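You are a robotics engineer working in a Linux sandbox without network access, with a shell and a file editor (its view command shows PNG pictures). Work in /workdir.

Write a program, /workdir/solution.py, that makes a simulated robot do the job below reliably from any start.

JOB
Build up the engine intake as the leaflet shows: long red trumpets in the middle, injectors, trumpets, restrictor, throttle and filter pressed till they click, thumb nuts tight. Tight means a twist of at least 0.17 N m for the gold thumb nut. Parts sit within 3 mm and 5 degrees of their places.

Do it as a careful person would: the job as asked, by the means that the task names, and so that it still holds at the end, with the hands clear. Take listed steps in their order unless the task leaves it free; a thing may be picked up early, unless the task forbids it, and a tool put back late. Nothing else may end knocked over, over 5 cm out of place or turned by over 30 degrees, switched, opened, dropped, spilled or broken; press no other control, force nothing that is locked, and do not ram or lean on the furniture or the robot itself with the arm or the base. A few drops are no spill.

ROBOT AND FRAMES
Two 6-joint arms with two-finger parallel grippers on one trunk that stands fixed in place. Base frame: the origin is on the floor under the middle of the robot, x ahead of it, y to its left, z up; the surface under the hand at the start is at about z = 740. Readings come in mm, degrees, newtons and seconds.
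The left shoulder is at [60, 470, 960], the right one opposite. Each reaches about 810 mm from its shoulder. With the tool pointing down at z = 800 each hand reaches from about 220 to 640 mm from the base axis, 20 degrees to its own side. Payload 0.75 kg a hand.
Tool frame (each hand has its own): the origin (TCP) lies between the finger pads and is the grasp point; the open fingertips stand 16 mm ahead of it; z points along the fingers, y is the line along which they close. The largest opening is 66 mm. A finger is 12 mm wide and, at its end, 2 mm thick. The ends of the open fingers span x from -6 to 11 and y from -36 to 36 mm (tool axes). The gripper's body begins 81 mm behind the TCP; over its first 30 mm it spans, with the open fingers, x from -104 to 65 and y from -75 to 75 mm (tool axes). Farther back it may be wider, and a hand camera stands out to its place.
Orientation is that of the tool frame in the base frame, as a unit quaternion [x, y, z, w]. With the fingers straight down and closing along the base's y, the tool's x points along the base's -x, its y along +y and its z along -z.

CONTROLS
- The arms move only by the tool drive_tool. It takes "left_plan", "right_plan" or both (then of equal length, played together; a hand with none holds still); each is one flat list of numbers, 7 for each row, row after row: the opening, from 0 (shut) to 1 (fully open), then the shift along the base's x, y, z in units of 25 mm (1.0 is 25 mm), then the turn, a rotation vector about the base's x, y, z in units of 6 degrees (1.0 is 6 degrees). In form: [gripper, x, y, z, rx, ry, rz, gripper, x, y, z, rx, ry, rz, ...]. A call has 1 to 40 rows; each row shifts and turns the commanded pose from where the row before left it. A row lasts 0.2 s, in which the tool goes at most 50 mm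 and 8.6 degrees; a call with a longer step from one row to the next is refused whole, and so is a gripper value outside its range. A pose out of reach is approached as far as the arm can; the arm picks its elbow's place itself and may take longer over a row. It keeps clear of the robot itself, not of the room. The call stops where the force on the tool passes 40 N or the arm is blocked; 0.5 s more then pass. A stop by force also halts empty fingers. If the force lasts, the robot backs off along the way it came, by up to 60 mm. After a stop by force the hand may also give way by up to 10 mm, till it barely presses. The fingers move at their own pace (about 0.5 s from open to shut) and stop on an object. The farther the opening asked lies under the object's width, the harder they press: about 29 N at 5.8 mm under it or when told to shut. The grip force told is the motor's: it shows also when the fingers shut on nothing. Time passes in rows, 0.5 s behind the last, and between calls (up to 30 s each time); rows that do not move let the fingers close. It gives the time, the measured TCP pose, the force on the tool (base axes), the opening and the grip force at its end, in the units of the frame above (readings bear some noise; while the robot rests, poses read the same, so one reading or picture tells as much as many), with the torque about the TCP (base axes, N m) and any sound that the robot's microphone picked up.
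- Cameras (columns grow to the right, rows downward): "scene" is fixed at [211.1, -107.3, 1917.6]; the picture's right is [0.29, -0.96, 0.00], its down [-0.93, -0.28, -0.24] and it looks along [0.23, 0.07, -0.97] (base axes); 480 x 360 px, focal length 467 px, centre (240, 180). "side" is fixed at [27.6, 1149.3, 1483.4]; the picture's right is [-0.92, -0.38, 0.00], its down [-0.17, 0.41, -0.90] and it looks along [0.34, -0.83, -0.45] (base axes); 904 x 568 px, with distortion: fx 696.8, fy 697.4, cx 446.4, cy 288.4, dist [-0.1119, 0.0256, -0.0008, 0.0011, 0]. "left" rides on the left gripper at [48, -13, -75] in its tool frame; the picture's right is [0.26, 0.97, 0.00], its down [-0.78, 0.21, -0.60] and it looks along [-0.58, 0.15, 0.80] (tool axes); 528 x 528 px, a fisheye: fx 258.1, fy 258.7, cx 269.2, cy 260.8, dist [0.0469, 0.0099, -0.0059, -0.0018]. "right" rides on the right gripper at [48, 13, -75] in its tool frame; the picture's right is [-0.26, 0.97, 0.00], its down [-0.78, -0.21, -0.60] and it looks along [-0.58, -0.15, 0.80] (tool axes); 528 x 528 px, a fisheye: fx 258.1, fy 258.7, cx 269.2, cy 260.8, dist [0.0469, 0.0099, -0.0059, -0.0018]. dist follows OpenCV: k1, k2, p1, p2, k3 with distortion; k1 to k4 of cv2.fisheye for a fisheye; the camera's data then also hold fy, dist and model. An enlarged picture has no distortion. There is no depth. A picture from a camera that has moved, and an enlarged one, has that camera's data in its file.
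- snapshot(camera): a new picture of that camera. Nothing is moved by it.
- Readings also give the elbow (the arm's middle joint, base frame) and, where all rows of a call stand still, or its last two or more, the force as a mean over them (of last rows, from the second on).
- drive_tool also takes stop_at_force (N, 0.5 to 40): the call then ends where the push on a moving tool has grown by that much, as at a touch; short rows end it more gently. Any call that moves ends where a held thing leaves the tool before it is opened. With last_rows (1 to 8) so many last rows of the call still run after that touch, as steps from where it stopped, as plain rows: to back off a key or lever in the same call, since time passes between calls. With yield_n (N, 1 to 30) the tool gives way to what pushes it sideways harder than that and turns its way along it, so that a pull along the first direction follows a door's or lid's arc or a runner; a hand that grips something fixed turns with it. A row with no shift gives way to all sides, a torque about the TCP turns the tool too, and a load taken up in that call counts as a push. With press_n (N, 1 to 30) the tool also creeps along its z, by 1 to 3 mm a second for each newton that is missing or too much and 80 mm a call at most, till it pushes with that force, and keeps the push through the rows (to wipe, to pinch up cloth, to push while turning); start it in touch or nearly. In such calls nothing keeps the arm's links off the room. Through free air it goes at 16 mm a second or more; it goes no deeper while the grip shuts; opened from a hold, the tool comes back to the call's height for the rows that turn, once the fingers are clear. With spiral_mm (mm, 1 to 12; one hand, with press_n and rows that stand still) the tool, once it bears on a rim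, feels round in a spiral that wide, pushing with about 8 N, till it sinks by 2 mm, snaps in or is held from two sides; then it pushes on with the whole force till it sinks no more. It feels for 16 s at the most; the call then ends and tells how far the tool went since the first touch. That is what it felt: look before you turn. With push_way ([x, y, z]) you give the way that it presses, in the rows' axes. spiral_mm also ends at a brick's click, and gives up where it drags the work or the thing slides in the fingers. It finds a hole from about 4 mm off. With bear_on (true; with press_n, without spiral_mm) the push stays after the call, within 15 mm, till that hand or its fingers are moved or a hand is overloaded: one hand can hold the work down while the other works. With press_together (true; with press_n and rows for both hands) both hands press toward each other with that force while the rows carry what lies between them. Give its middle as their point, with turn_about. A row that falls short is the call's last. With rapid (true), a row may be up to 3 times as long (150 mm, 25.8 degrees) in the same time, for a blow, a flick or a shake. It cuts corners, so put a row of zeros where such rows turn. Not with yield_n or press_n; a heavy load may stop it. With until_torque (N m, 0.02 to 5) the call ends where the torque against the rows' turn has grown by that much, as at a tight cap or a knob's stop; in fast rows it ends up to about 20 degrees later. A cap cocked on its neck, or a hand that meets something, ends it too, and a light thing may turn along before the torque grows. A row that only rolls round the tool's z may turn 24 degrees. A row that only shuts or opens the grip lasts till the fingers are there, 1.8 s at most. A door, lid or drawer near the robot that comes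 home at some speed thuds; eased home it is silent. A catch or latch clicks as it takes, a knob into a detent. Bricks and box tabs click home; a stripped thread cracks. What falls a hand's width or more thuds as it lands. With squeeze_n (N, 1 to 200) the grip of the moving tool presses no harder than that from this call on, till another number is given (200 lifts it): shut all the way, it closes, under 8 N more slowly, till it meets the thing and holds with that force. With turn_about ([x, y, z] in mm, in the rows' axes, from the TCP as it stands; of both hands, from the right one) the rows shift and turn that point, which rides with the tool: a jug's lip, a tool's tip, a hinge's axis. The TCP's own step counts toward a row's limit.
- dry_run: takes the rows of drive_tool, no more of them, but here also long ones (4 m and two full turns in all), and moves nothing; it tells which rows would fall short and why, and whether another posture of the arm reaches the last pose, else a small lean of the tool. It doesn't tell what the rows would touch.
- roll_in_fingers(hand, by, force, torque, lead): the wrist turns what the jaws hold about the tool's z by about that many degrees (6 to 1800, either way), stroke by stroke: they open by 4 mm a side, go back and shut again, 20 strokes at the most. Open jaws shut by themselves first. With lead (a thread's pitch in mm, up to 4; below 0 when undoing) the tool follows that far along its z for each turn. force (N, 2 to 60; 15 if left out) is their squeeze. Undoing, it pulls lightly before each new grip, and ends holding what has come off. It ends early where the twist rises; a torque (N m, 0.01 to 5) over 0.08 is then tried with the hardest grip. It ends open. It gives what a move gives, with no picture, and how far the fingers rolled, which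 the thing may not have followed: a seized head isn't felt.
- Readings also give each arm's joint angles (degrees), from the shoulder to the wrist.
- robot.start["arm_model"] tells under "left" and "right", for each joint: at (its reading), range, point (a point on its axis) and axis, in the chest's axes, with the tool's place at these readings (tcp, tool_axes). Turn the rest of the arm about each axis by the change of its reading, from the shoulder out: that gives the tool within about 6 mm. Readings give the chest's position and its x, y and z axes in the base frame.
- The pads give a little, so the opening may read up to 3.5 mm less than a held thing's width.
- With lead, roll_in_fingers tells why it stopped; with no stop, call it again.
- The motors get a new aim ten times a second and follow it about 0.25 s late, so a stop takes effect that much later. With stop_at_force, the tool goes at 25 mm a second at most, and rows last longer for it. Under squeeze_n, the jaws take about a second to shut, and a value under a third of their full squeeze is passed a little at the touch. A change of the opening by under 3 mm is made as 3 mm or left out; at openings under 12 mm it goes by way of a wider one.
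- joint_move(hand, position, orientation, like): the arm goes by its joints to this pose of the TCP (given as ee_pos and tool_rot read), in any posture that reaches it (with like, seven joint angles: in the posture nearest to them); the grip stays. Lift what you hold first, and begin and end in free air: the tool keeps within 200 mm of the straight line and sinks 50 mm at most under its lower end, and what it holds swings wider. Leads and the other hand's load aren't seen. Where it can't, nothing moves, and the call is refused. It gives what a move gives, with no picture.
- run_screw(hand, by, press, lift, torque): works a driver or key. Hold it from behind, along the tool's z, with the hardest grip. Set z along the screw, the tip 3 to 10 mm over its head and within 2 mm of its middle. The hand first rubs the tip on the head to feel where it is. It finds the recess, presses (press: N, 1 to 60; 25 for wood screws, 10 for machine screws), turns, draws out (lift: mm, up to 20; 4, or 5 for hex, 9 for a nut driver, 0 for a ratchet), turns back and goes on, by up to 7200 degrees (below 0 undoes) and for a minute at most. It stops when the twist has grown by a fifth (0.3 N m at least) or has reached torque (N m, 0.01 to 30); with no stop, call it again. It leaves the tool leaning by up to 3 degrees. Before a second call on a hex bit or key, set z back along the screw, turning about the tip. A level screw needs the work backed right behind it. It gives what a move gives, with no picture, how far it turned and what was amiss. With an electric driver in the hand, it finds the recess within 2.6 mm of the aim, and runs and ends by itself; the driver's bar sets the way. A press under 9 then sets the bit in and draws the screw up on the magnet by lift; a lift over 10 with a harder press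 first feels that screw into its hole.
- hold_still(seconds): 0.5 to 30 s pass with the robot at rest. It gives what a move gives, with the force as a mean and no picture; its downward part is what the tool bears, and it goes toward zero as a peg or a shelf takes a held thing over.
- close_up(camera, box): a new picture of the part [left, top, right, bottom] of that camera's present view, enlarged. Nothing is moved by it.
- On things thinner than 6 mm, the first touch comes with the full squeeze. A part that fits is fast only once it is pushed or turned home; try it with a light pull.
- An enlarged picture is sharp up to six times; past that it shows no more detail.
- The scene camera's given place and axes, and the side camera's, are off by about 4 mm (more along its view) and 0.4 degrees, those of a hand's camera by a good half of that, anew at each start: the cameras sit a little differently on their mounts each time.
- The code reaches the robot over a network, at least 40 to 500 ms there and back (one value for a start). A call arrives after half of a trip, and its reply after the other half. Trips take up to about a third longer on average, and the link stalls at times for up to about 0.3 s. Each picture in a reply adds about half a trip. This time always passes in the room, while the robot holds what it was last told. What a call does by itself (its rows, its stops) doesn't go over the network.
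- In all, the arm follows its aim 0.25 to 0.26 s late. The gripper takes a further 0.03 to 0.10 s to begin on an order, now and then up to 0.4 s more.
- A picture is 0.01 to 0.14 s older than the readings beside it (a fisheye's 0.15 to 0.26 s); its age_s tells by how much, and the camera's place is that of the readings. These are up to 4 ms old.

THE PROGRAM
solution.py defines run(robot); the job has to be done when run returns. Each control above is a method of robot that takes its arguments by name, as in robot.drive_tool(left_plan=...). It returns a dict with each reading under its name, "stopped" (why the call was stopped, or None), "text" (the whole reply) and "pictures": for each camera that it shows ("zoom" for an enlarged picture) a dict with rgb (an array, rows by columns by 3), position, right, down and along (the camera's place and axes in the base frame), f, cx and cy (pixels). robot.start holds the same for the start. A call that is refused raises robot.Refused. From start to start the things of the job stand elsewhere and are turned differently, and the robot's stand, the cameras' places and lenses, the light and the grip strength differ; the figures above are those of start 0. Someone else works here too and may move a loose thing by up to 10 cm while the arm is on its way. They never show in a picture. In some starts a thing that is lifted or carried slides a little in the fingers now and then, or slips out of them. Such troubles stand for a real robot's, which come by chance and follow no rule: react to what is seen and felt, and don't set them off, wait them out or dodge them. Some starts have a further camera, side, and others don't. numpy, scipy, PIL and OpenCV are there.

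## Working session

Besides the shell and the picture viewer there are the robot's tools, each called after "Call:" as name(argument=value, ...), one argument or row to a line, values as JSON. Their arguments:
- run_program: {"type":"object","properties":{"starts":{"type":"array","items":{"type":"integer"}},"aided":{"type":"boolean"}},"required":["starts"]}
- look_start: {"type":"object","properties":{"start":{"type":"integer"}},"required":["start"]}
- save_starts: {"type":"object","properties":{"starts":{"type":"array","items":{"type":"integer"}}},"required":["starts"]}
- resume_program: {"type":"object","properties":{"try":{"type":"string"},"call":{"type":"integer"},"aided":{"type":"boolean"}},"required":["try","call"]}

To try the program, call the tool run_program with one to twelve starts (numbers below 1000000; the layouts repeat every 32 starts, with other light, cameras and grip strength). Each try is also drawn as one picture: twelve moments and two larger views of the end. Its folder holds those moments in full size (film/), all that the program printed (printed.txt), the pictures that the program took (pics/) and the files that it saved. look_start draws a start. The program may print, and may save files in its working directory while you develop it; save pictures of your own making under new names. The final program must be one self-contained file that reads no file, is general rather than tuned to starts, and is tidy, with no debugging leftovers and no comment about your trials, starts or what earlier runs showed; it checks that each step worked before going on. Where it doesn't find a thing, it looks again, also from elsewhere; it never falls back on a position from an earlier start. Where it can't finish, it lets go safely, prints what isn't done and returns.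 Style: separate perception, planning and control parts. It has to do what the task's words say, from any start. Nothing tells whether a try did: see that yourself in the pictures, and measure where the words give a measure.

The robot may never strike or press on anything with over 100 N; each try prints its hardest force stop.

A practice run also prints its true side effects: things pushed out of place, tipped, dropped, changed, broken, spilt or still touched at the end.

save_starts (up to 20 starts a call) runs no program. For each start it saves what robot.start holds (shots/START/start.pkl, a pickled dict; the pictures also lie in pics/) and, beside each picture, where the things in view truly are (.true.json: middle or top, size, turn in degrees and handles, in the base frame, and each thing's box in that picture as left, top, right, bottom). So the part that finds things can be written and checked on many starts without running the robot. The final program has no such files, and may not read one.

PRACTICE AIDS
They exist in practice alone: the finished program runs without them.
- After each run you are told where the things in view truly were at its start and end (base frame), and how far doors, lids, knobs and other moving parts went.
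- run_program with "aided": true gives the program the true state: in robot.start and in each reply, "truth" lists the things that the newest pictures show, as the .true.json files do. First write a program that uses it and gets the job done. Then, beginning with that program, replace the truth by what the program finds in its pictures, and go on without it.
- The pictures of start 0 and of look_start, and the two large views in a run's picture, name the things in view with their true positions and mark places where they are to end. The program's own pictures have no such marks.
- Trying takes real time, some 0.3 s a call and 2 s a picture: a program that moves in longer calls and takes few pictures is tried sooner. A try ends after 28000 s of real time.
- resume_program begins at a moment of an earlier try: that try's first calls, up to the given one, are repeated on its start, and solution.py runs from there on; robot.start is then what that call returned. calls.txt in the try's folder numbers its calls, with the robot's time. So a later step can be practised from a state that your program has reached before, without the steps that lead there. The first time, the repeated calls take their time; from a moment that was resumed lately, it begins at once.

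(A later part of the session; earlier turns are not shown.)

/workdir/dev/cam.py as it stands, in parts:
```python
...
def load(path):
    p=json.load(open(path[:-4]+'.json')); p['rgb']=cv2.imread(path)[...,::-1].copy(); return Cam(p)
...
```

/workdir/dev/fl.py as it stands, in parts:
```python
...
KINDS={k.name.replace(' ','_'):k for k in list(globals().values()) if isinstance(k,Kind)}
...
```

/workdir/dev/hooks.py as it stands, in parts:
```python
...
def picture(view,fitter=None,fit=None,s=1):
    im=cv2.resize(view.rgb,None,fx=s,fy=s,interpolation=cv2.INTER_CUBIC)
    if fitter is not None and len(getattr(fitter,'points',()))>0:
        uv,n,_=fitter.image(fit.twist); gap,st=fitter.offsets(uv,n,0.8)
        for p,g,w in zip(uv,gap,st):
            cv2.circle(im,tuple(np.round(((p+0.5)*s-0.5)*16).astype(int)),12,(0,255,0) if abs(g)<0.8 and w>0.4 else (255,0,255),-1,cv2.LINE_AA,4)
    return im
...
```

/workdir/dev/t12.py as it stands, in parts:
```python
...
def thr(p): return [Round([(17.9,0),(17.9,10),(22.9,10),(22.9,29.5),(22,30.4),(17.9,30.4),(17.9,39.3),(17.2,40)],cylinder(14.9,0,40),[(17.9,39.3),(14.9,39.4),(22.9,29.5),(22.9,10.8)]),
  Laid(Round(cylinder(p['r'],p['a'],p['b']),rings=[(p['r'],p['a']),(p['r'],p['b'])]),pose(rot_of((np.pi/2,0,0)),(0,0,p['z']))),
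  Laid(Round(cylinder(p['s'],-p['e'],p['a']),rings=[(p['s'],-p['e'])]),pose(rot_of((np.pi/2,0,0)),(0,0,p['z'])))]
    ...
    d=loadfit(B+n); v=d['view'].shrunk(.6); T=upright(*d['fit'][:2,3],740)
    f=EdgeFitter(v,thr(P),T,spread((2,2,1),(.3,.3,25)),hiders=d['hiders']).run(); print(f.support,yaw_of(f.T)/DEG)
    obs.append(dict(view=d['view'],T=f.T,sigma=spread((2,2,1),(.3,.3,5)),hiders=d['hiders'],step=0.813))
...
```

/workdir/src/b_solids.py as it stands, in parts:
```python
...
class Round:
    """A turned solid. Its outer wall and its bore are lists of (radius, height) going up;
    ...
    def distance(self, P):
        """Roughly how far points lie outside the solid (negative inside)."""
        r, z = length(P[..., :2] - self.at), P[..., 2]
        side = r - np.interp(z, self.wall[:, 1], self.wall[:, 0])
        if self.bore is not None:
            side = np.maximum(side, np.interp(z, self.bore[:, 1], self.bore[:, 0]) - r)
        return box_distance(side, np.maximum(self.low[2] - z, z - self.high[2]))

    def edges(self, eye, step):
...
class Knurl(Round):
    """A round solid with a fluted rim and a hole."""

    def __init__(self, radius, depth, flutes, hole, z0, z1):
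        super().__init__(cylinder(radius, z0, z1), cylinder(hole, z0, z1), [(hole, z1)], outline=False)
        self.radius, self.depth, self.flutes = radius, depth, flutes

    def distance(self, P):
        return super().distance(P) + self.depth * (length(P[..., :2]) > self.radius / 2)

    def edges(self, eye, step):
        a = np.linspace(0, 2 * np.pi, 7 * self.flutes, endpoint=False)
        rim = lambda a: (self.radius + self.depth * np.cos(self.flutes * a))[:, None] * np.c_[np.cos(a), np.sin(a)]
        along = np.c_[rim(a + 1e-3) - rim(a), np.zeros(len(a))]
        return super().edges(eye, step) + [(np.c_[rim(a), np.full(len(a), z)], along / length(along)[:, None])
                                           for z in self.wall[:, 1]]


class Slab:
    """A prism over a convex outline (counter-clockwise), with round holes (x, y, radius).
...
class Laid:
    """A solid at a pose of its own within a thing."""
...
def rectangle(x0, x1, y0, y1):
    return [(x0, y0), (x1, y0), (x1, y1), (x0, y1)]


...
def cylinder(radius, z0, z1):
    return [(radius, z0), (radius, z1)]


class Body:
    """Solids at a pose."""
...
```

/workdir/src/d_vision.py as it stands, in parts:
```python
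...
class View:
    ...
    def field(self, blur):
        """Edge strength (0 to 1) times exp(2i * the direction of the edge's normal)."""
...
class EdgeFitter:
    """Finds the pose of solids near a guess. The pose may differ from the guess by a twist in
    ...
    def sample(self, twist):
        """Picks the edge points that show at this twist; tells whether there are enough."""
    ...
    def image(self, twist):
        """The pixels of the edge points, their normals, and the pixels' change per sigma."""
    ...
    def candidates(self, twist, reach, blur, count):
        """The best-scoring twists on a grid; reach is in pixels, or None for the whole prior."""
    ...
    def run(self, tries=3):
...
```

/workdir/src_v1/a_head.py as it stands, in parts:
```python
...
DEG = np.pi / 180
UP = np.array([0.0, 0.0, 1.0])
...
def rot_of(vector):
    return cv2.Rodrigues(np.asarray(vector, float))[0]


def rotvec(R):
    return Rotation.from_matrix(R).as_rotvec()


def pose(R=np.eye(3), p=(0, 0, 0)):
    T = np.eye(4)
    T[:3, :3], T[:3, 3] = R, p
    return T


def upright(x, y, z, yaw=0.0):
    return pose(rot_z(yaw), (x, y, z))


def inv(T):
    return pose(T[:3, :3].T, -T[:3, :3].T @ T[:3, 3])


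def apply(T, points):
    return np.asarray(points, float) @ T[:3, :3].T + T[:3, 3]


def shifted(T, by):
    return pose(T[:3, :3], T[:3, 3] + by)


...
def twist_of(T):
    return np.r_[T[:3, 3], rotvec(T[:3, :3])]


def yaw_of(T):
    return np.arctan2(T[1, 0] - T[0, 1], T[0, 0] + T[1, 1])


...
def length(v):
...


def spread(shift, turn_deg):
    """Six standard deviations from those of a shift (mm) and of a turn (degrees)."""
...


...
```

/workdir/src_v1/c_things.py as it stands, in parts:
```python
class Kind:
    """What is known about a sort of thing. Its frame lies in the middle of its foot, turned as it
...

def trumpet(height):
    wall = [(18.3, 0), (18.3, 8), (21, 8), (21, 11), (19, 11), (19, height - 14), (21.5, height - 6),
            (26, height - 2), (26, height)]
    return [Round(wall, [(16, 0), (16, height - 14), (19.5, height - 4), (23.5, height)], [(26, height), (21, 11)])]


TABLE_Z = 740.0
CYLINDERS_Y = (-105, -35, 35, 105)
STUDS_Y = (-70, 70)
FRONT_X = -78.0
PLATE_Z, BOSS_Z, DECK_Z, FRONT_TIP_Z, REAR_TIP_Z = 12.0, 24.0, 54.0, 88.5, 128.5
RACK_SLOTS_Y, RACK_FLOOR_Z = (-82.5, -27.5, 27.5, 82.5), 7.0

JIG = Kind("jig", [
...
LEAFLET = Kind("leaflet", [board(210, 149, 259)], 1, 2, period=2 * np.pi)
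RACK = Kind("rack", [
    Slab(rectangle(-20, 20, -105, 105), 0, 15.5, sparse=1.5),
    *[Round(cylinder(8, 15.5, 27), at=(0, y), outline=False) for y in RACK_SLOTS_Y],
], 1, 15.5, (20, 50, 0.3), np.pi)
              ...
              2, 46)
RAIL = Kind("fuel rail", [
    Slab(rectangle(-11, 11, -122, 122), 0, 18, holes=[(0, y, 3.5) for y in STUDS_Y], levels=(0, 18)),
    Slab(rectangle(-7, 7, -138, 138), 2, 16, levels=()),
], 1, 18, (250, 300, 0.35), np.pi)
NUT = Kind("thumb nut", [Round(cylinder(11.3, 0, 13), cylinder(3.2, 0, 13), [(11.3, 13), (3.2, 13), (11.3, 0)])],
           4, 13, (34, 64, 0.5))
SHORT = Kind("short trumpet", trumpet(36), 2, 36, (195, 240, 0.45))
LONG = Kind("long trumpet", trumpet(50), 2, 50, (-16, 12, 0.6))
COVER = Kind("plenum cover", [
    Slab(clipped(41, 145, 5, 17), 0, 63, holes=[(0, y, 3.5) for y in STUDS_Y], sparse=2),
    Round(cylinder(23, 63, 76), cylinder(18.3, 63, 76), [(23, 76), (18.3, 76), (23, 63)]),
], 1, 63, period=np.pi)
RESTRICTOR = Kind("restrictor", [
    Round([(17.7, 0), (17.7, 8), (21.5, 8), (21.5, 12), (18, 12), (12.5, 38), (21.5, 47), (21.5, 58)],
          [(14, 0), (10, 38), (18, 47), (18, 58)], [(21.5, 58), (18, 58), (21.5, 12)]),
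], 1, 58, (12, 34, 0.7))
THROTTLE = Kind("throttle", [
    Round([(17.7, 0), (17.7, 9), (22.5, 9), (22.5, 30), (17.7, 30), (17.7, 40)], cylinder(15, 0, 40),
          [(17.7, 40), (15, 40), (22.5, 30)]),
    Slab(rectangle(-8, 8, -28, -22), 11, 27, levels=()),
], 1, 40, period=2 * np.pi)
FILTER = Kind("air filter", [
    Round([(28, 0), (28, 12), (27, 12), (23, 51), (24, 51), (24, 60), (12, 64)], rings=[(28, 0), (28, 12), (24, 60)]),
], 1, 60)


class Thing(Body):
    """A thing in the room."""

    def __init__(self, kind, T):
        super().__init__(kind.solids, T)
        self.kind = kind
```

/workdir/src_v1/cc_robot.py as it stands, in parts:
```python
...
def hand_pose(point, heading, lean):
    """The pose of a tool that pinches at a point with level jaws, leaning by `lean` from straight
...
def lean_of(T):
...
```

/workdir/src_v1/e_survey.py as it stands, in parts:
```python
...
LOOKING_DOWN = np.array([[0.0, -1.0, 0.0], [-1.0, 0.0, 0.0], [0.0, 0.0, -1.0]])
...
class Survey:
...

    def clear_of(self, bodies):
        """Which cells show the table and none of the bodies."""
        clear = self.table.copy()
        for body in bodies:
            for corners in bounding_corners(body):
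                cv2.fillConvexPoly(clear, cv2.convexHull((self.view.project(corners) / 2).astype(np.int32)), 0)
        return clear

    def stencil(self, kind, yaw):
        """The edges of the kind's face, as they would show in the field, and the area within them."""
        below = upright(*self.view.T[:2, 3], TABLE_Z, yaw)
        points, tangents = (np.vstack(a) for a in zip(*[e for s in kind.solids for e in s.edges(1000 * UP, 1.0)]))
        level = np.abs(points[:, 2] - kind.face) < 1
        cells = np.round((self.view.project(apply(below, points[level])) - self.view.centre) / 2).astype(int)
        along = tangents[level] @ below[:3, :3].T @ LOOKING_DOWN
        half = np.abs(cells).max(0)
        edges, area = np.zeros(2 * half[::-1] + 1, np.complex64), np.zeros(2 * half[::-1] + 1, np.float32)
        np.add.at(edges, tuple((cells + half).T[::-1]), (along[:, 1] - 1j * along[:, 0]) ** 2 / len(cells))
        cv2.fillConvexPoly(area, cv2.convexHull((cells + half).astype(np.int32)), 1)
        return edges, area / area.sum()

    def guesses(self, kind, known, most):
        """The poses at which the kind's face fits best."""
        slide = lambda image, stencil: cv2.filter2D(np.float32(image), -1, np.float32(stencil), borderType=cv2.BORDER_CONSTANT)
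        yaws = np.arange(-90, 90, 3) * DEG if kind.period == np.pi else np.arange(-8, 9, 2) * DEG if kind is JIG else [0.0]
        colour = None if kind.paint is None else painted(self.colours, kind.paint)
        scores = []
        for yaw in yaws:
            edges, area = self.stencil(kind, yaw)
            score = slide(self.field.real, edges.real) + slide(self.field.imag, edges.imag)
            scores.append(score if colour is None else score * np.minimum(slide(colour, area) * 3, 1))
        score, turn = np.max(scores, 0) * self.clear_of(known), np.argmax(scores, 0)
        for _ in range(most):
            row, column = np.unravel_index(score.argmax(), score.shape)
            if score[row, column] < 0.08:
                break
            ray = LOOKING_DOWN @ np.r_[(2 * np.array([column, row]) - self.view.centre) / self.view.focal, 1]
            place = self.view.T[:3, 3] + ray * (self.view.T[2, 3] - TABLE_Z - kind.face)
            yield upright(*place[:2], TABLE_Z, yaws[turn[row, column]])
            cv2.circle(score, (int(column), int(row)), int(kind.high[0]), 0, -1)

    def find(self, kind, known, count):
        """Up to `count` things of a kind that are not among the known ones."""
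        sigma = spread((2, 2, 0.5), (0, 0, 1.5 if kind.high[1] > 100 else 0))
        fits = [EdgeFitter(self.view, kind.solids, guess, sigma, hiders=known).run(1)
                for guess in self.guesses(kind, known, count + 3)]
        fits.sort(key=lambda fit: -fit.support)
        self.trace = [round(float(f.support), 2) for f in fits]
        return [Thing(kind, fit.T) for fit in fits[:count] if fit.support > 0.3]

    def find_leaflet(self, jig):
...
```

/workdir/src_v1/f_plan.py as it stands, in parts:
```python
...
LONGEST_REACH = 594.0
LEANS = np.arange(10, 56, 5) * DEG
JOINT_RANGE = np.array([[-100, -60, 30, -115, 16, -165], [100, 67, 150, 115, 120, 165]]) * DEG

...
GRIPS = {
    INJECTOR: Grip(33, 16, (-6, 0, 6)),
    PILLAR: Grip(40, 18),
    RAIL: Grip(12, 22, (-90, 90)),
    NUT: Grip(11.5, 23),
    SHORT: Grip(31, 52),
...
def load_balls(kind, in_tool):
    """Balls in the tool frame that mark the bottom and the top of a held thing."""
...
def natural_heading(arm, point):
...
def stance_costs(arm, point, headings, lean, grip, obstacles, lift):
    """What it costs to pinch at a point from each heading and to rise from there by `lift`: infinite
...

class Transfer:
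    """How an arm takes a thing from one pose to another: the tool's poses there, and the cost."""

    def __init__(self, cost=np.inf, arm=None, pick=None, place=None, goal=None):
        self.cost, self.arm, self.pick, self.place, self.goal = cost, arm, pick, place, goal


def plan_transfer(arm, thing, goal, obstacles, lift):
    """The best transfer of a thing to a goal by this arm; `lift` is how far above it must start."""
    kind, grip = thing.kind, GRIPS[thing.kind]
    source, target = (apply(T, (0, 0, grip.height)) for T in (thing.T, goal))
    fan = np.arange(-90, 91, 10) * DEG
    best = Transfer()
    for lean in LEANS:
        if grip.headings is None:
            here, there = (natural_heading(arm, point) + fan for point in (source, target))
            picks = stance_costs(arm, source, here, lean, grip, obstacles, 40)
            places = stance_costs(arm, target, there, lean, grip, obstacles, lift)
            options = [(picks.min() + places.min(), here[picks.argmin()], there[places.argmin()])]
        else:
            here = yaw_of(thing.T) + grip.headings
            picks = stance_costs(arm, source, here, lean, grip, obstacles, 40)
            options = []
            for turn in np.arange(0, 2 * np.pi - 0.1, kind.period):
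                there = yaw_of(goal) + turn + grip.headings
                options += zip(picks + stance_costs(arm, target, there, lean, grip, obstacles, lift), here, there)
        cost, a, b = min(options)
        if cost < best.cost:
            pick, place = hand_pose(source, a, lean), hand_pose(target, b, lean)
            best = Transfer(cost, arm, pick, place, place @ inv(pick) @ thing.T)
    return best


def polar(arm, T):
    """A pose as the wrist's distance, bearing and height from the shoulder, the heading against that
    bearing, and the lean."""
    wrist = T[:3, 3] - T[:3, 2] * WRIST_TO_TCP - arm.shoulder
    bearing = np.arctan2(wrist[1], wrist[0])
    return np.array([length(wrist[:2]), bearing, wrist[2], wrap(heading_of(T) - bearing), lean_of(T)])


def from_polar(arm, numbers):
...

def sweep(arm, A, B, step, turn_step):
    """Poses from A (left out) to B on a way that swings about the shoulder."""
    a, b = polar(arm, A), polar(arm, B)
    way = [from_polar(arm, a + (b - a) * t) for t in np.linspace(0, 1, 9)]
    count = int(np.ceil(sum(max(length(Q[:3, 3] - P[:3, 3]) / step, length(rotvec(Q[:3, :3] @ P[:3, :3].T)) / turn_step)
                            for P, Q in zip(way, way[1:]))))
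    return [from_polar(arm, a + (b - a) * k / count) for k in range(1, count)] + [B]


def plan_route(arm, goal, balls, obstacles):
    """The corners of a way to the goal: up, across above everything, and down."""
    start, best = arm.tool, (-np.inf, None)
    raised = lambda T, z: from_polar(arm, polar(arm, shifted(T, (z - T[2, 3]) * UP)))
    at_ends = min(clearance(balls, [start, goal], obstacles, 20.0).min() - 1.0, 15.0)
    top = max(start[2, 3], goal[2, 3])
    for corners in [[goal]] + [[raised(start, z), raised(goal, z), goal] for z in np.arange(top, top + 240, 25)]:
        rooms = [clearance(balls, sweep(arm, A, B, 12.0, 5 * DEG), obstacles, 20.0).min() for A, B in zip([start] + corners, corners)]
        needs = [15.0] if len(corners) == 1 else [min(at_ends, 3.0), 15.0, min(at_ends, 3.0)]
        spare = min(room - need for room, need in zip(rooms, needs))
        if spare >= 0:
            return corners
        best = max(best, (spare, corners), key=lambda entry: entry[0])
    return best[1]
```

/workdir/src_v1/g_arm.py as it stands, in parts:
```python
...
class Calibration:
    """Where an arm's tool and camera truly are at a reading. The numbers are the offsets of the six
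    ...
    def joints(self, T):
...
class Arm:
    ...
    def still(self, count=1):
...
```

View /workdir/tmp/a.png

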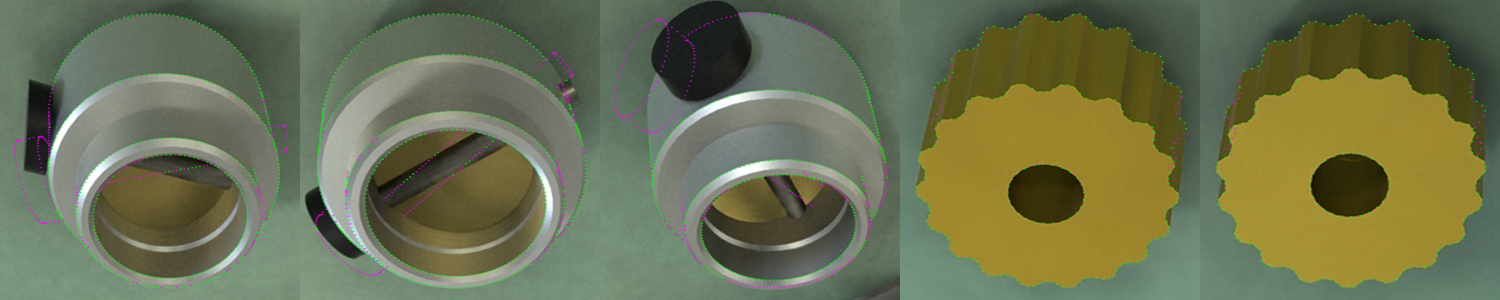

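```bash
cd /workdir && python - <<'EOF'
p='/workdir/src/c_things.py'; s=open(p).read()
a=s.index('def trumpet'); b=s.index('TABLE_Z =')
s=s[:a]+'''def trumpet(height):
    wall = [(18.3, 0), (18.3, 7.5), (21, 7.5), (21, 10.5), (19, 12.5), (19, height - 14), (21.5, height - 6),
            (26, height - 2), (26, height)]
    bore = [(16, 0), (16, height - 14), (19.5, height - 4), (23.5, height)]
    return [Round(wall, bore, [(26, height - 0.5), (21, 7.5)])]


'''+s[b:]
s=s.replace("PLATE_Z, BOSS_Z, DECK_Z, FRONT_TIP_Z, REAR_TIP_Z = 12.0, 24.0, 54.0, 88.5, 128.5\nRACK_SLOTS_Y, RACK_FLOOR_Z = (-82.5, -27.5, 27.5, 82.5), 7.0","PLATE_Z, BOSS_Z, DECK_Z, FRONT_TIP_Z, REAR_TIP_Z = 12.0, 24.0, 54.0, 88.5, 128.5\nRACK_SLOTS_Y, RACK_FLOOR_Z = (-82.5, -27.5, 27.5, 82.5), 6.5\nTHROTTLE_SHAFT = pose(rot_of((np.pi / 2, 0, 0)), (0, 0, 20))")
a=s.index('RACK = Kind'); b=s.index('RAIL = Kind')
s=s[:a]+'''RACK = Kind("rack", [Slab(rectangle(-20, 20, -105, 105), 0, 15.5, sparse=1.5)], 1, 15.5, (20, 50, 0.3), np.pi)
INJECTOR = Kind("injector", [
    Round([(4.9, 0), (4.9, 9), (7.6, 9), (7.6, 22.3), (8, 22.3), (8, 40.3), (5.5, 44), (5, 44), (5, 51), (3.5, 53)],
          rings=[(8, 22.3), (5, 51)]),
    Slab(rectangle(-15.8, -6, -5.9, 5.9), 28.9, 37.8, levels=(28.9, 37.8)),
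], 4, 53, (105, 160, 0.5), 2 * np.pi)
PILLAR = Kind("pillar", [
    Round(cylinder(9, 0, 46), [(3.25, 0), (3.25, 45), (4.2, 46)], [(9, 45.3), (3.25, 45), (4.2, 46), (9, 0.7)]),
], 2, 45.3)
'''+s[b:]
a=s.index('NUT = Kind'); b=s.index('SHORT = Kind')
s=s[:a]+'''NUT = Kind("thumb nut", [Knurl(11, 0.45, 18, 3.3, 3, 13), Round(cylinder(7, 0, 3), outline=False)], 4, 13, (34, 64, 0.5))
'''+s[b:]
a=s.index('RESTRICTOR = Kind'); b=s.index('class Thing')
s=s[:a]+'''RESTRICTOR = Kind("restrictor", [
    Round([(17.9, 0), (17.9, 10), (21.6, 10), (21.6, 14.8), (18.2, 16.5), (13, 36), (13, 42), (21.6, 47.6), (21.6, 60)],
          [(14, 0), (10, 40), (18, 50), (18, 59), (19, 60)], [(21.6, 59.4), (19, 60), (21.6, 47.6), (21.6, 11)]),
], 1, 60, (12, 34, 0.7))
THROTTLE = Kind("throttle", [
    Round([(17.9, 0), (17.9, 10), (22.9, 10), (22.9, 29.5), (22, 30.4), (17.9, 30.4), (17.9, 39.3), (17.2, 40)],
          cylinder(14.9, 0, 40), [(17.9, 39.3), (14.9, 39.4), (22.9, 29.5), (22.9, 10.8)]),
    Laid(Round(cylinder(8, 23.5, 28.5), rings=[(8, 23.5), (8, 28.5)]), THROTTLE_SHAFT),
    Laid(Round(cylinder(2.4, -26, 23.5), rings=[(2.4, -26)]), THROTTLE_SHAFT),
], 1, 40, period=2 * np.pi)
FILTER = Kind("air filter", [
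    Round([(28, 0), (28, 12), (27, 12), (22.7, 52), (24, 52), (24, 60), (12, 63)], rings=[(28, 0.5), (28, 12), (24, 60)]),
], 1, 60)


'''+s[b:]
open(p,'w').write(s)
p='/workdir/src/d_vision.py'; s=open(p).read()
s=s.rstrip('\n')+'''


def best_turn(view, thing, hiders):
    """The pose of a thing with a round body, turned about its axis to where its other solids fit best."""
    body, *details = thing.solids
    scores = []
    for turn in np.arange(-180, 180, 4) * DEG:
        fitter = EdgeFitter(view, details, thing.T @ upright(0, 0, 0, turn), np.zeros(6), hiders=[Body([body], thing.T), *hiders], step=1.0)
        if fitter.sample(np.zeros(6)):
            uv, normals, _ = fitter.image(np.zeros(6))
            u, v = np.round(uv).astype(int).T
            scores.append(((view.field(1.5)[v, u] @ (normals[:, 0] - 1j * normals[:, 1]) ** 2).real / np.sqrt(len(uv)), turn))
    return thing.T @ upright(0, 0, 0, max(scores, default=(0, 0))[1])
'''
open(p,'w').write(s)
EOF
cat dev/s1.py dev/mos.py; cd dev; python - <<'EOF'
s=open('t12.py').read()
s=s.replace("f=EdgeFitter(v,thr(P),T,spread((2,2,1),(.3,.3,25)),hiders=d['hiders']).run()","f=EdgeFitter(v,thr(P)[:1],T,spread((2,2,1),(.3,.3,0)),hiders=d['hiders']).run(); t=time.time(); T=best_turn(v,Thing(THROTTLE,f.T),d['hiders']); print(time.time()-t); f=EdgeFitter(v,thr(P),T,spread((1,1,1),(.3,.3,2)),hiders=d['hiders']).run()")
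open('t12.py','w').write(s)
EOF
python t12.py
```

```text
from mos import *
def overlay(v,things,im=None,s=1,hiders=()):
    im=cv2.resize(v.rgb,None,fx=s,fy=s,interpolation=cv2.INTER_CUBIC) if im is None else im
    for t in things:
        F=EdgeFitter(v,t.solids,t.T,np.ones(6),hiders=hiders)
        if F.sample(np.zeros(6)):
            for p in v.project(apply(t.T,F.points)): cv2.circle(im,tuple(np.round(((p+.5)*s-.5)*16).astype(int)),10,(255,0,255),-1,cv2.LINE_AA,4)
    return im
if __name__=='__main__':
  ims=[]
  for i in map(int,sys.argv[1:]):
    p,L=mosaic(i); t0=time.time(); v=plan_view([View.of(p)]); S=Survey(v); known=[]; out=[]
    for kind in (JIG,LEAFLET,RAIL,RACK,COVER,SHORT,LONG,RESTRICTOR,NUT,FILTER,THROTTLE,PILLAR):
        f=S.find(kind,known,kind.count) if kind is not LEAFLET else [S.find_leaflet(known[0])]; known+=f
        out.append('%s %s'%(kind.name[:5],S.trace[:kind.count+1]))
    print(i,' '.join(out),'%.1fs'%(time.time()-t0))
    ims.append(overlay(v,known)); pickle.dump([(t.kind.name,t.T) for t in known],open(f'/workdir/tmp/lay{i}.pkl','wb'))
  sheet(ims,3,'/workdir/tmp/a.png',0.4)
from vis import *
def mosaic(i):
    L=pickle.load(open(f'/workdir/runs/007_start{i}/log.pkl','rb'))
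    T=[d['pictures']['zoom'] for d in L if d['tag']=='tile']
    p=dict(T[0]); p['rgb']=np.vstack([np.hstack([t['rgb'] for t in T[3*r:3*r+3]]) for r in range(3)])
    return p,L
def top(v,z,x0=200,x1=800,y0=-560,y1=600,s=1):
    X,Y=np.meshgrid(np.arange(x1,x0,-s),np.arange(y1,y0,-s),indexing='ij')
    uv=v.project(np.dstack([X,Y,0*X+z])).astype(np.float32)
    return cv2.remap(v.rgb,uv,None,cv2.INTER_LINEAR)
if __name__=='__main__':
    ims=[]
    for i in range(12):
        p,L=mosaic(i); ims.append(top(View(p),770))
    sheet(ims,3,'/workdir/tmp/a.png',0.55)
1.281393051147461
0.6103465097206605 -28.06878191931594
1.4910807609558105
0.6411249896357768 -19.94704075808968
1.1137990951538086
0.6344422761550054 -22.075533035270336
r=7.96(0.05), a=22.99(0.10), b=27.14(0.06), z=20.38(0.09), s=2.41(0.04), e=25.03(0.18)
[ 669.4  -345.17  738.61] -21.992502001052546
[ 670.03 -345.24  738.3 ] -21.99968909207633
[ 669.08 -345.27  738.74] -21.978476488124503
0.6668975489206689 -0.49168568872124024
0.6822153179146256 -0.4740916458056849
r=11.00(0.09), h=3.31(0.04), z0=3.05(0.11)
[629.29 174.92 739.71] -0.4922251821754562
[629.74 175.17 739.88] -0.5060371914991562
```

```bash
cd /workdir && python - <<'EOF'
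p='/workdir/src/c_things.py'; s=open(p).read()
s=s.replace("(0, 0, 20))","(0, 0, 20.4))")
s=s.replace("Laid(Round(cylinder(8, 23.5, 28.5), rings=[(8, 23.5), (8, 28.5)]), THROTTLE_SHAFT)","Laid(Round(cylinder(8, 23, 27.1), rings=[(8, 23), (8, 27.1)]), THROTTLE_SHAFT)")
s=s.replace("Laid(Round(cylinder(2.4, -26, 23.5), rings=[(2.4, -26)]), THROTTLE_SHAFT)","Laid(Round(cylinder(2.4, -25, 23), rings=[(2.4, -25)]), THROTTLE_SHAFT)")
s=s.rstrip('\n')+'''
        self.seat = None


class Seat:
    """Where a part belongs on the jig, and how far above that it first meets what takes it."""

    def __init__(self, kind, x, y, z, depth):
        self.kind, self.T, self.depth = kind, pose(p=(x, y, z)), depth


CLICKING = (INJECTOR, SHORT, LONG, RESTRICTOR, THROTTLE, FILTER)
LEAFLET_STEPS = (
    ("injectors", [Seat(INJECTOR, FRONT_X, y, 15, 9) for y in CYLINDERS_Y]),
    ("rail pillars", [Seat(PILLAR, FRONT_X, y, PLATE_Z, FRONT_TIP_Z - PLATE_Z) for y in STUDS_Y]),
    ("fuel rail", [Seat(RAIL, FRONT_X, 0, 58, FRONT_TIP_Z - 58)]),
    ("nuts on the rail", [Seat(NUT, FRONT_X, y, 76, FRONT_TIP_Z - 76) for y in STUDS_Y]),
    ("trumpets", [Seat(LONG if abs(y) < 70 else SHORT, 0, y, 46.5, 7.5) for y in CYLINDERS_Y]),
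    ("plenum cover", [Seat(COVER, 0, 0, DECK_Z, REAR_TIP_Z - DECK_Z)]),
    ("nuts on the cover", [Seat(NUT, 0, y, 117, REAR_TIP_Z - 117) for y in STUDS_Y]),
    ("restrictor", [Seat(RESTRICTOR, 0, 0, 120, 10)]),
    ("throttle", [Seat(THROTTLE, 0, 0, 170, 10)]),
    ("air filter", [Seat(FILTER, 0, 0, 200.4, 9.6)]),
)


'''
open(p,'w').write(s)

p='/workdir/src/e_survey.py'; s=open(p).read()
s=s.replace('''    def clear_of(self, bodies):''','''    def on_table(self, cell, height=0.0):
        """The point at a height above the table that shows in a cell."""
        ray = LOOKING_DOWN @ np.r_[(2 * np.array(cell) - self.view.centre) / self.view.focal, 1]
        return self.view.T[:3, 3] + ray * (self.view.T[2, 3] - TABLE_Z - height)

    def table_top(self):
        corners = np.array([self.on_table(cell)[:2] for cell in cv2.convexHull(cv2.findNonZero(self.table))[:, 0]])
        return Slab(corners[ConvexHull(corners).vertices], -1000, 3000)

    def clear_of(self, bodies):''')
s=s.replace('''            ray = LOOKING_DOWN @ np.r_[(2 * np.array([column, row]) - self.view.centre) / self.view.focal, 1]
            place = self.view.T[:3, 3] + ray * (self.view.T[2, 3] - TABLE_Z - kind.face)
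            yield upright(*place[:2], TABLE_Z, yaws[turn[row, column]])''','''            yield upright(*self.on_table((column, row), kind.face)[:2], TABLE_Z, yaws[turn[row, column]])''')
s=s.replace('''        points, tangents = (np.vstack(a) for a in zip(*[e for s in kind.solids for e in s.edges(1000 * UP, 1.0)]))''','''        points, tangents = (np.vstack(a) for a in zip(*[e for s in kind.solids for e in s.edges(1000 * UP, 1.0)]))''')
s=s.replace('''        self.trace = [round(float(f.support), 2) for f in fits]
        return [Thing(kind, fit.T) for fit in fits[:count] if fit.support > 0.3]''','''        self.trace = [round(float(f.support), 2) for f in fits]
        found = [Thing(kind, fit.T) for fit in fits[:count] if fit.support > 0.3]
        return [Thing(kind, best_turn(self.view, thing, [])) for thing in found] if kind is THROTTLE else found''')
open(p,'w').write(s)
EOF
cd dev && python s1.py 0 1 2 3 4 5 6 7 8 9 10 11 | cut -c1-330; python - <<'EOF'
import pickle,numpy as np
for i in range(12):
    L=pickle.load(open(f'/workdir/tmp/lay{i}.pkl','rb')); print([(n,round(float(np.degrees(np.arctan2(T[1,0],T[0,0]))))) for n,T in L if n=='throttle'],end=' ')
EOF
```

```text
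0 jig [0.76, 0.36] leafl [0.92] fuel  [0.7, 0.55] rack [0.95, 0.71] plenu [0.71, 0.3] short [0.93, 0.8] long  [0.89, 0.85] restr [0.72] thumb [0.73, 0.66, 0.33, 0.32, 0.29] air f [0.58, 0.23] throt [0.65, 0.14] pilla [0.68, 0.56, 0.15] 9.2s
1 jig [0.74, 0.24] leafl [0.75] fuel  [0.95, 0.78] rack [0.95, 0.73] plenu [0.66, 0.26] short [0.84, 0.79] long  [0.9, 0.86] restr [0.66, 0.14] thumb [0.69, 0.69, 0.54, 0.45, 0.26] air f [0.6, 0.24] throt [0.63, 0.12] pilla [0.58, 0.52, 0.14] 9.0s
2 jig [0.75, 0.36] leafl [0.92] fuel  [0.96, 0.79] rack [0.96, 0.73] plenu [0.68, 0.26] short [0.85, 0.84] long  [0.91, 0.9] restr [0.75] thumb [0.62, 0.52, 0.51, 0.41, 0.32] air f [0.59, 0.22] throt [0.62, 0.16] pilla [0.63, 0.54, 0.28] 9.2s
3 jig [0.75, 0.36] leafl [0.75] fuel  [0.96, 0.78] rack [0.97, 0.73] plenu [0.68, 0.23] short [0.85, 0.83] long  [0.87, 0.87] restr [0.63, 0.14] thumb [0.72, 0.7, 0.3, 0.27, 0.26] air f [0.62, 0.15] throt [0.69, 0.15] pilla [0.59, 0.57, 0.27] 9.3s
4 jig [0.71, 0.36] leafl [0.74] fuel  [0.9, 0.75] rack [0.89, 0.72] plenu [0.66, 0.26] short [0.85, 0.79] long  [0.82, 0.82] restr [0.61, 0.17] thumb [0.65, 0.49, 0.47, 0.47, 0.28] air f [0.59, 0.22] throt [0.68, 0.13] pilla [0.58, 0.56, 0.21] 9.3s
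5 jig [0.76, 0.35] leafl [0.97] fuel  [0.97, 0.79] rack [0.89, 0.64] plenu [0.53, 0.27] short [0.87, 0.85] long  [0.87, 0.86] restr [0.81] thumb [0.73, 0.63, 0.4, 0.38, 0.3] air f [0.58, 0.22] throt [0.62, 0.09] pilla [0.53, 0.48, 0.38] 9.6s
6 jig [0.67, 0.34] leafl [0.72] fuel  [0.69, 0.55] rack [0.91, 0.71] plenu [0.6, 0.25] short [0.94, 0.79] long  [0.85, 0.82] restr [0.62, 0.06] thumb [0.69, 0.5, 0.5, 0.31, 0.25] air f [0.5, 0.25] throt [0.66, 0.1] pilla [0.61, 0.49, 0.14] 9.8s
7 jig [0.76, 0.36] leafl [0.82] fuel  [0.95, 0.79] rack [0.81, 0.59] plenu [0.45, 0.29] short [0.88, 0.85] long  [0.87, 0.87] restr [0.79] thumb [0.77, 0.76, 0.62, 0.43, 0.23] air f [0.51, 0.3] throt [0.62, 0.1] pilla [0.49, 0.48, 0.16] 9.9s
8 jig [0.67, 0.35] leafl [0.76] fuel  [0.89, 0.77] rack [0.76, 0.62] plenu [0.63, 0.25] short [0.94, 0.87] long  [0.89, 0.85] restr [0.69] thumb [0.67, 0.66, 0.44, 0.34, 0.33] air f [0.41, 0.26] throt [0.6, 0.11] pilla [0.43, 0.4, 0.21] 9.9s
9 jig [0.74, 0.35] leafl [0.76] fuel  [0.71, 0.55] rack [0.94, 0.71] plenu [0.64, 0.26] short [0.89, 0.86] long  [0.9, 0.9] restr [0.72] thumb [0.69, 0.44, 0.36, 0.32, 0.25] air f [0.54, 0.17] throt [0.64, 0.1] pilla [0.66, 0.62, 0.14] 9.9s
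10 jig [0.82, 0.37] leafl [0.75] fuel  [0.95, 0.78] rack [0.85, 0.62] plenu [0.61, 0.22] short [0.84, 0.78, 0.15] long  [0.89, 0.83, 0.1] restr [0.76, 0.21] thumb [0.76, 0.49, 0.41, 0.34, 0.24] air f [0.61, 0.27] throt [0.62, 0.14] pilla [0.49, 0.47, 0.34] 9.9s
11 jig [0.71, 0.35] leafl [0.96] fuel  [0.92, 0.76] rack [0.92, 0.67] plenu [0.69, 0.28] short [0.82, 0.77] long  [0.86, 0.84] restr [0.72] thumb [0.73, 0.73, 0.66, 0.59, 0.33] air f [0.67, 0.23] throt [0.59, 0.19] pilla [0.66, 0.61, 0.13] 9.7s
[('throttle', -28)] [('throttle', -4)] [('throttle', 24)] [('throttle', -12)] [('throttle', 0)] [('throttle', -8)] [('throttle', -12)] [('throttle', 24)] [('throttle', 4)] [('throttle', 24)] [('throttle', 4)] [('throttle', 16)] 
```

```bash
cd /workdir && python - <<'EOF'
p='/workdir/src/b_solids.py'; s=open(p).read()
s=s.replace('''        a = np.linspace(0, 2 * np.pi, 7 * self.flutes, endpoint=False)
        rim = lambda a: (self.radius + self.depth * np.cos(self.flutes * a))''','''        depth, count = (self.depth, 7 * self.flutes) if step < 1.4 else (0.0, int(2 * np.pi * self.radius / step))
        a = np.linspace(0, 2 * np.pi, count, endpoint=False)
        rim = lambda a: (self.radius + depth * np.cos(self.flutes * a))''')
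s=s.replace('"""A round solid with a fluted rim and a hole."""','"""A round solid with a hole and a fluted rim; the flutes show only in a fine picture."""')
open(p,'w').write(s)
p='/workdir/src/e_survey.py'; s=open(p).read()
s=s.replace("s.edges(1000 * UP, 1.0)","s.edges(1000 * UP, 1.4)")
open(p,'w').write(s)

p='/workdir/src/f_plan.py'; s=open(p).read()
a=s.index('class Transfer:'); b=s.index('def polar(')
s=s[:a]+'''class Transfer:
    """How an arm takes a thing to a goal: the tool's poses at both ends, and the cost."""

    def __init__(self, cost=np.inf, arm=None, thing=None, pick=None, place=None):
        self.cost, self.arm, self.thing, self.pick, self.place = cost, arm, thing, pick, place
        self.goal = None if thing is None else place @ inv(pick) @ thing.T


class Planner:
    """Plans transfers among things that stand still."""

    def __init__(self, arms, things, table):
        self.arms, self.things, self.table, self.known = arms, things, table, {}

    def stances(self, arm, thing, T, lift):
        """The pinch point on a thing at T, the headings to try, and their costs for each lean."""
        key = (arm.name, thing.kind.name, T.tobytes())
        if key not in self.known:
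            grip, obstacles = GRIPS[thing.kind], [other for other in self.things if other is not thing]
            point = apply(T, (0, 0, grip.height))
            headings = natural_heading(arm, point) + FAN if grip.headings is None else yaw_of(T) + grip.headings
            costs = np.array([stance_costs(arm, point, headings, lean, grip, obstacles, lift) for lean in LEANS])
            self.known[key] = point, headings, costs
        return self.known[key]

    def transfer(self, arm, thing, goal, lift, moved=None):
        """The best way for this arm to take a thing (from the pose `moved`, if given) to a goal, which
        it has to enter from `lift` above."""
        source, here, picks = self.stances(arm, thing, thing.T if moved is None else moved, PICK_LIFT)
        best = Transfer()
        if np.isinf(picks).all():
            return best
        for turn in np.arange(0, 6.2, thing.kind.period or 7):
            target, there, places = self.stances(arm, thing, goal @ upright(0, 0, 0, turn), lift)
            if thing.kind.period:
                costs = picks + places
                lean, a = np.unravel_index(costs.argmin(), costs.shape)
                b = a
            else:
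                lean = (picks.min(1) + places.min(1)).argmin()
                a, b = picks[lean].argmin(), places[lean].argmin()
            cost = picks[lean, a] + places[lean, b]
            if cost < best.cost:
                best = Transfer(cost, arm, thing, hand_pose(source, here[a], LEANS[lean]), hand_pose(target, there[b], LEANS[lean]))
        return best

    def resting_places(self, thing, arms):
        """Free poses on the table for a thing, those first that are handy for both of the arms."""
        obstacles = [other for other in self.things if other is not thing]
        foot = load_balls(thing.kind, np.eye(4))[:, :3] + 8 * UP
        places = []
        for yaw in np.arange(0, thing.kind.period or 0.1, 15 * DEG if thing.kind.period == np.pi else 45 * DEG):
            poses = np.array([upright(x, y, TABLE_Z, yaw) for x in range(260, 560, 30) for y in range(-390, 391, 30)])
            points = foot @ poses[0, :3, :3].T + poses[:, None, :3, 3]
            room = np.min([body.distance(points, 45.0).min(1) for body in obstacles], 0)
            within = -self.table.distance(points).max(1)
            handy = sum(((length(poses[:, :2, 3] - arm.shoulder[:2]) - 500) / 130) ** 4 for arm in arms)
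            places += [(h + ((45 - r) / 20) ** 2, T) for h, r, w, T in zip(handy, room, within, poses) if r > 14 and w > 15]
        return [T for _, T in sorted(places, key=lambda place: place[0])]

    def relay(self, thing, goal, lift):
        """The first leg of the best way to a goal on which the thing is set down once; it bears the whole cost."""
        easiest = lambda T, rise: min(self.arms, key=lambda arm: self.stances(arm, thing, T, rise)[2].min())
        first, second = easiest(thing.T, PICK_LIFT), easiest(goal, lift)
        best, tried = Transfer(), []
        for T in self.resting_places(thing, (first, second)):
            if len(tried) >= (3 if np.isfinite(best.cost) else 25):
                break
            if all(length(twist_of(inv(T) @ other) / spread(55, 10)) > 1 for other in tried):
                tried.append(T)
                leg = self.transfer(first, thing, T, PICK_LIFT)
                if leg.cost < best.cost:
                    leg.cost += RELAY_COST + self.transfer(second, thing, goal, lift, T).cost
                    best = min(best, leg, key=lambda t: t.cost)
        return best

    def next_move(self, candidates, goal, lift):
        """The cheapest transfer that brings one of the candidates to the goal, or on its way there."""
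        cheapest = lambda transfers: min(transfers, key=lambda t: t.cost)
        direct = cheapest(self.transfer(arm, thing, goal, lift) for thing in candidates for arm in self.arms)
        if direct.cost < RELAY_COST + 3 or candidates[0].kind is INJECTOR:
            return direct
        handiest = min(candidates, key=lambda t: min(self.stances(arm, t, t.T, PICK_LIFT)[2].min() for arm in self.arms))
        return cheapest([direct, self.relay(handiest, goal, lift)])


'''+s[b:]
s=s.replace("LEANS = np.arange(10, 56, 5) * DEG\n","LEANS, FAN = np.arange(10, 56, 5) * DEG, np.arange(-90, 91, 10) * DEG\nPICK_LIFT, RELAY_COST = 40.0, 6.0\n")
s=s.replace('''def sweep(arm, A, B, step, turn_step):
    """Poses from A (left out) to B on a way that swings about the shoulder."""
    a, b = polar(arm, A), polar(arm, B)
    way = [from_polar(arm, a + (b - a) * t) for t in np.linspace(0, 1, 9)]
    count = int(np.ceil(sum(max(length(Q[:3, 3] - P[:3, 3]) / step, length(rotvec(Q[:3, :3] @ P[:3, :3].T)) / turn_step)
                            for P, Q in zip(way, way[1:]))))
    return [from_polar(arm, a + (b - a) * k / count) for k in range(1, count)] + [B]
''','''def unfolded(arm, numbers):
    """The pose for polar numbers, with the lean lessened as far as needed to keep the wrist bent."""
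    numbers = np.array(numbers)
    while True:
        T = from_polar(arm, numbers)
        q = arm.calibration.joints(T)
        if numbers[4] < 0 or (q[4] > JOINT_RANGE[0, 4] - 2 * DEG and abs(q[3]) < JOINT_RANGE[1, 3] + 5 * DEG):
            return T
        numbers[4] -= 1 * DEG


def sweep(arm, A, B, step, turn_step):
    """Poses from A (left out) to B on a way that swings about the shoulder."""
    a, b = polar(arm, A), polar(arm, B)
    way = [unfolded(arm, a + (b - a) * t) for t in np.linspace(0, 1, 9)]
    count = int(np.ceil(sum(max(length(Q[:3, 3] - P[:3, 3]) / step, length(rotvec(Q[:3, :3] @ P[:3, :3].T)) / turn_step)
                            for P, Q in zip(way, way[1:]))))
    return [unfolded(arm, a + (b - a) * k / count) for k in range(1, count)] + [B]
''')
s=s.replace("raised = lambda T, z: from_polar(arm, polar(arm, shifted(T, (z - T[2, 3]) * UP)))","raised = lambda T, z: unfolded(arm, polar(arm, shifted(T, (z - T[2, 3]) * UP)))")
open(p,'w').write(s)
EOF
cd dev && cat > p1.py <<'EOF'
from fl import *
class FakeArm:
    def __init__(s,name):
        s.name=name; sd=1 if name=='left' else -1; s.shoulder=np.array([60,470.*sd,960]); s.mount=pose(p=(48,-13*sd,-75)); s.calibration=Calibration(s.shoulder,s.mount)
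arms=[FakeArm('left'),FakeArm('right')]
def layout(i):
    things=[Thing(KINDS[n.replace(' ','_')],T) for n,T in pickle.load(open(f'/workdir/tmp/lay{i}.pkl','rb'))]
    rack=next(t for t in things if t.kind is RACK)
    things+=[Thing(INJECTOR,rack.T@pose(p=(0,y,RACK_FLOOR_Z))) for y in RACK_SLOTS_Y]
    return things
if __name__=='__main__':
  for i in map(int,sys.argv[1:]):
    things=layout(i); jig=things[0]; table=Slab(rectangle(250,1000,-700,700),-1000,3000); out=[]; t0=time.time()
    for name,seats in LEAFLET_STEPS:
        loose=[t for t in things if t.kind in [s.kind for s in seats] and t.seat is None]; my=np.mean([t.T[1,3] for t in loose])
        o=name[:4]+':'
        for seat in sorted(seats,key=lambda s:-abs((jig.T@s.T)[1,3]-my)):
            for k in range(3):
                m=Planner(arms,things,table).next_move([t for t in things if t.kind is seat.kind and t.seat is None],jig.T@seat.T,seat.depth+12)
                if m.arm is None: o+=' FAIL'; break
                m.thing.T=m.goal; done=m.goal[2,3]>TABLE_Z+5
                o+=' %s%d/%.0f%s'%(m.arm.name[0].upper(),round(lean_of(m.pick)/DEG),m.cost,'' if done else '>')
                if done: m.thing.seat=seat; break
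        out.append(o)
    print(i,jig.T[:2,3].round(),' | '.join(out),'%.0fs'%(time.time()-t0))
EOF
python s1.py 0 3 6 9 | grep -o 'thumb[^]]*]'; python p1.py 0 1 2 3 4 5 & python p1.py 6 7 8 9 10 11; wait
```

```text
thumb [0.85, 0.82, 0.79, 0.78, 0.34]
thumb [0.87, 0.86, 0.81, 0.81, 0.23]
thumb [0.83, 0.8, 0.79, 0.79, 0.36]
thumb [0.8, 0.8, 0.79, 0.78, 0.29]
6 [566.  10.] inje: R45/4 L45/4 L45/4 L45/3 | rail: L35/2 L20/0 | fuel: L25/2 | nuts: L30/2 L15/1 | trum: L45/4 R40/3 R30/2 R20/1 | plen: L40/3 | nuts: L45/5 L25/2 | rest: R40/2 | thro: R40/3 | air : R45/4 4s
7 [560.  57.] inje: R45/4 L45/3 L45/3 L45/4 | rail: L25/1 L25/2 | fuel: L20/1 | nuts: L25/1 L20/1 | trum: L40/3 R55/7 R35/2 R25/1 | plen: L30/1 | nuts: L35/3 L20/2 | rest: R50/4 | thro: R50/5 | air : R55/5 4s
8 [510.  15.] inje: R45/3 L40/4 L45/4 R45/4 | rail: L20/1 L25/2 | fuel: R20/1 | nuts: L25/1 L15/1 | trum: L45/5 R30/2 R25/1 R20/2 | plen: L30/1 | nuts: L35/3 L10/2 | rest: R30/1 | thro: R35/1 | air : R40/2 5s
9 [551. -41.] inje: R45/3 L40/4 R40/4 R45/4 | rail: L40/5 L20/0 | fuel: R20/1 | nuts: R30/1 L25/1 | trum: R45/4 R30/1 R25/1 R20/1 | plen: L45/4 | nuts: R40/5 L25/2 | rest: R30/1 | thro: R30/1 | air : R35/2 5s
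10 [545. -40.] inje: R45/4 R45/4 L45/3 R45/4 | rail: L40/4 L20/1 | fuel: R15/1 | nuts: R35/2 L20/0 | trum: R40/4 R30/1 R20/2 R20/1 | plen: L45/3 | nuts: L20/8> R15/1 L25/2 | rest: R30/1 | thro: R30/1 | air : R35/1 5s
11 [496.  13.] inje: R45/3 L45/4 L45/3 R45/4 | rail: L25/1 L15/0 | fuel: L25/1 | nuts: L20/1 R30/1 | trum: L25/1 R30/1 R25/1 R20/1 | plen: L25/1 | nuts: L35/3 L20/2 | rest: R30/1 | thro: R30/2 | air : R35/2 5s
0 [561. -35.] inje: R45/3 R45/4 L45/3 R45/4 | rail: L40/5 L40/3 | fuel: R20/2 | nuts: R25/1 L25/1 | trum: R45/5 R30/2 R20/2 R25/1 | plen: L45/3 | nuts: R35/3 L30/2 | rest: R30/1 | thro: R30/1 | air : R40/2 4s
1 [503.  18.] inje: R45/4 L45/4 L45/3 L45/4 | rail: L20/1 L20/1 | fuel: L25/1 | nuts: L20/1 L10/1 | trum: R45/5 L30/1 R25/1 R25/1 | plen: L25/1 | nuts: L35/3 L20/2 | rest: R30/1 | thro: R30/1 | air : R35/2 5s
2 [539.  16.] inje: L45/3 L45/4 R45/4 L45/4 | rail: L25/1 L15/0 | fuel: L20/1 | nuts: R30/1 L25/1 | trum: R15/7> L15/0 L35/2 R25/1 R25/1 | plen: L30/1 | nuts: L40/4 L20/2 | rest: R35/2 | thro: R40/2 | air : R45/3 6s
3 [507.  23.] inje: L45/4 R45/4 R45/3 L45/4 | rail: L25/1 L30/1 | fuel: L15/1 | nuts: L20/1 L15/1 | trum: R50/7 R35/2 R25/1 R20/1 | plen: L30/1 | nuts: L35/3 L10/2 | rest: R30/1 | thro: R35/2 | air : R40/2 5s
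4 [557. -38.] inje: R45/3 L40/3 R45/4 R45/4 | rail: L40/5 FAIL | fuel: R15/2 | nuts: R25/1 L15/1 | trum: R45/4 R30/1 R20/2 R20/1 | plen: L45/4 | nuts: L15/7> R15/1 L30/2 | rest: R30/1 | thro: R30/1 | air : R35/2 5s
5 [549.  12.] inje: R45/3 L45/3 L45/4 L45/4 | rail: L30/2 L20/0 | fuel: R25/1 | nuts: R30/1 L15/1 | trum: R15/7> L20/0 R40/3 R25/2 R25/1 | plen: L35/2 | nuts: L45/4 L20/2 | rest: R35/2 | thro: R40/2 | air : R45/3 5s
```

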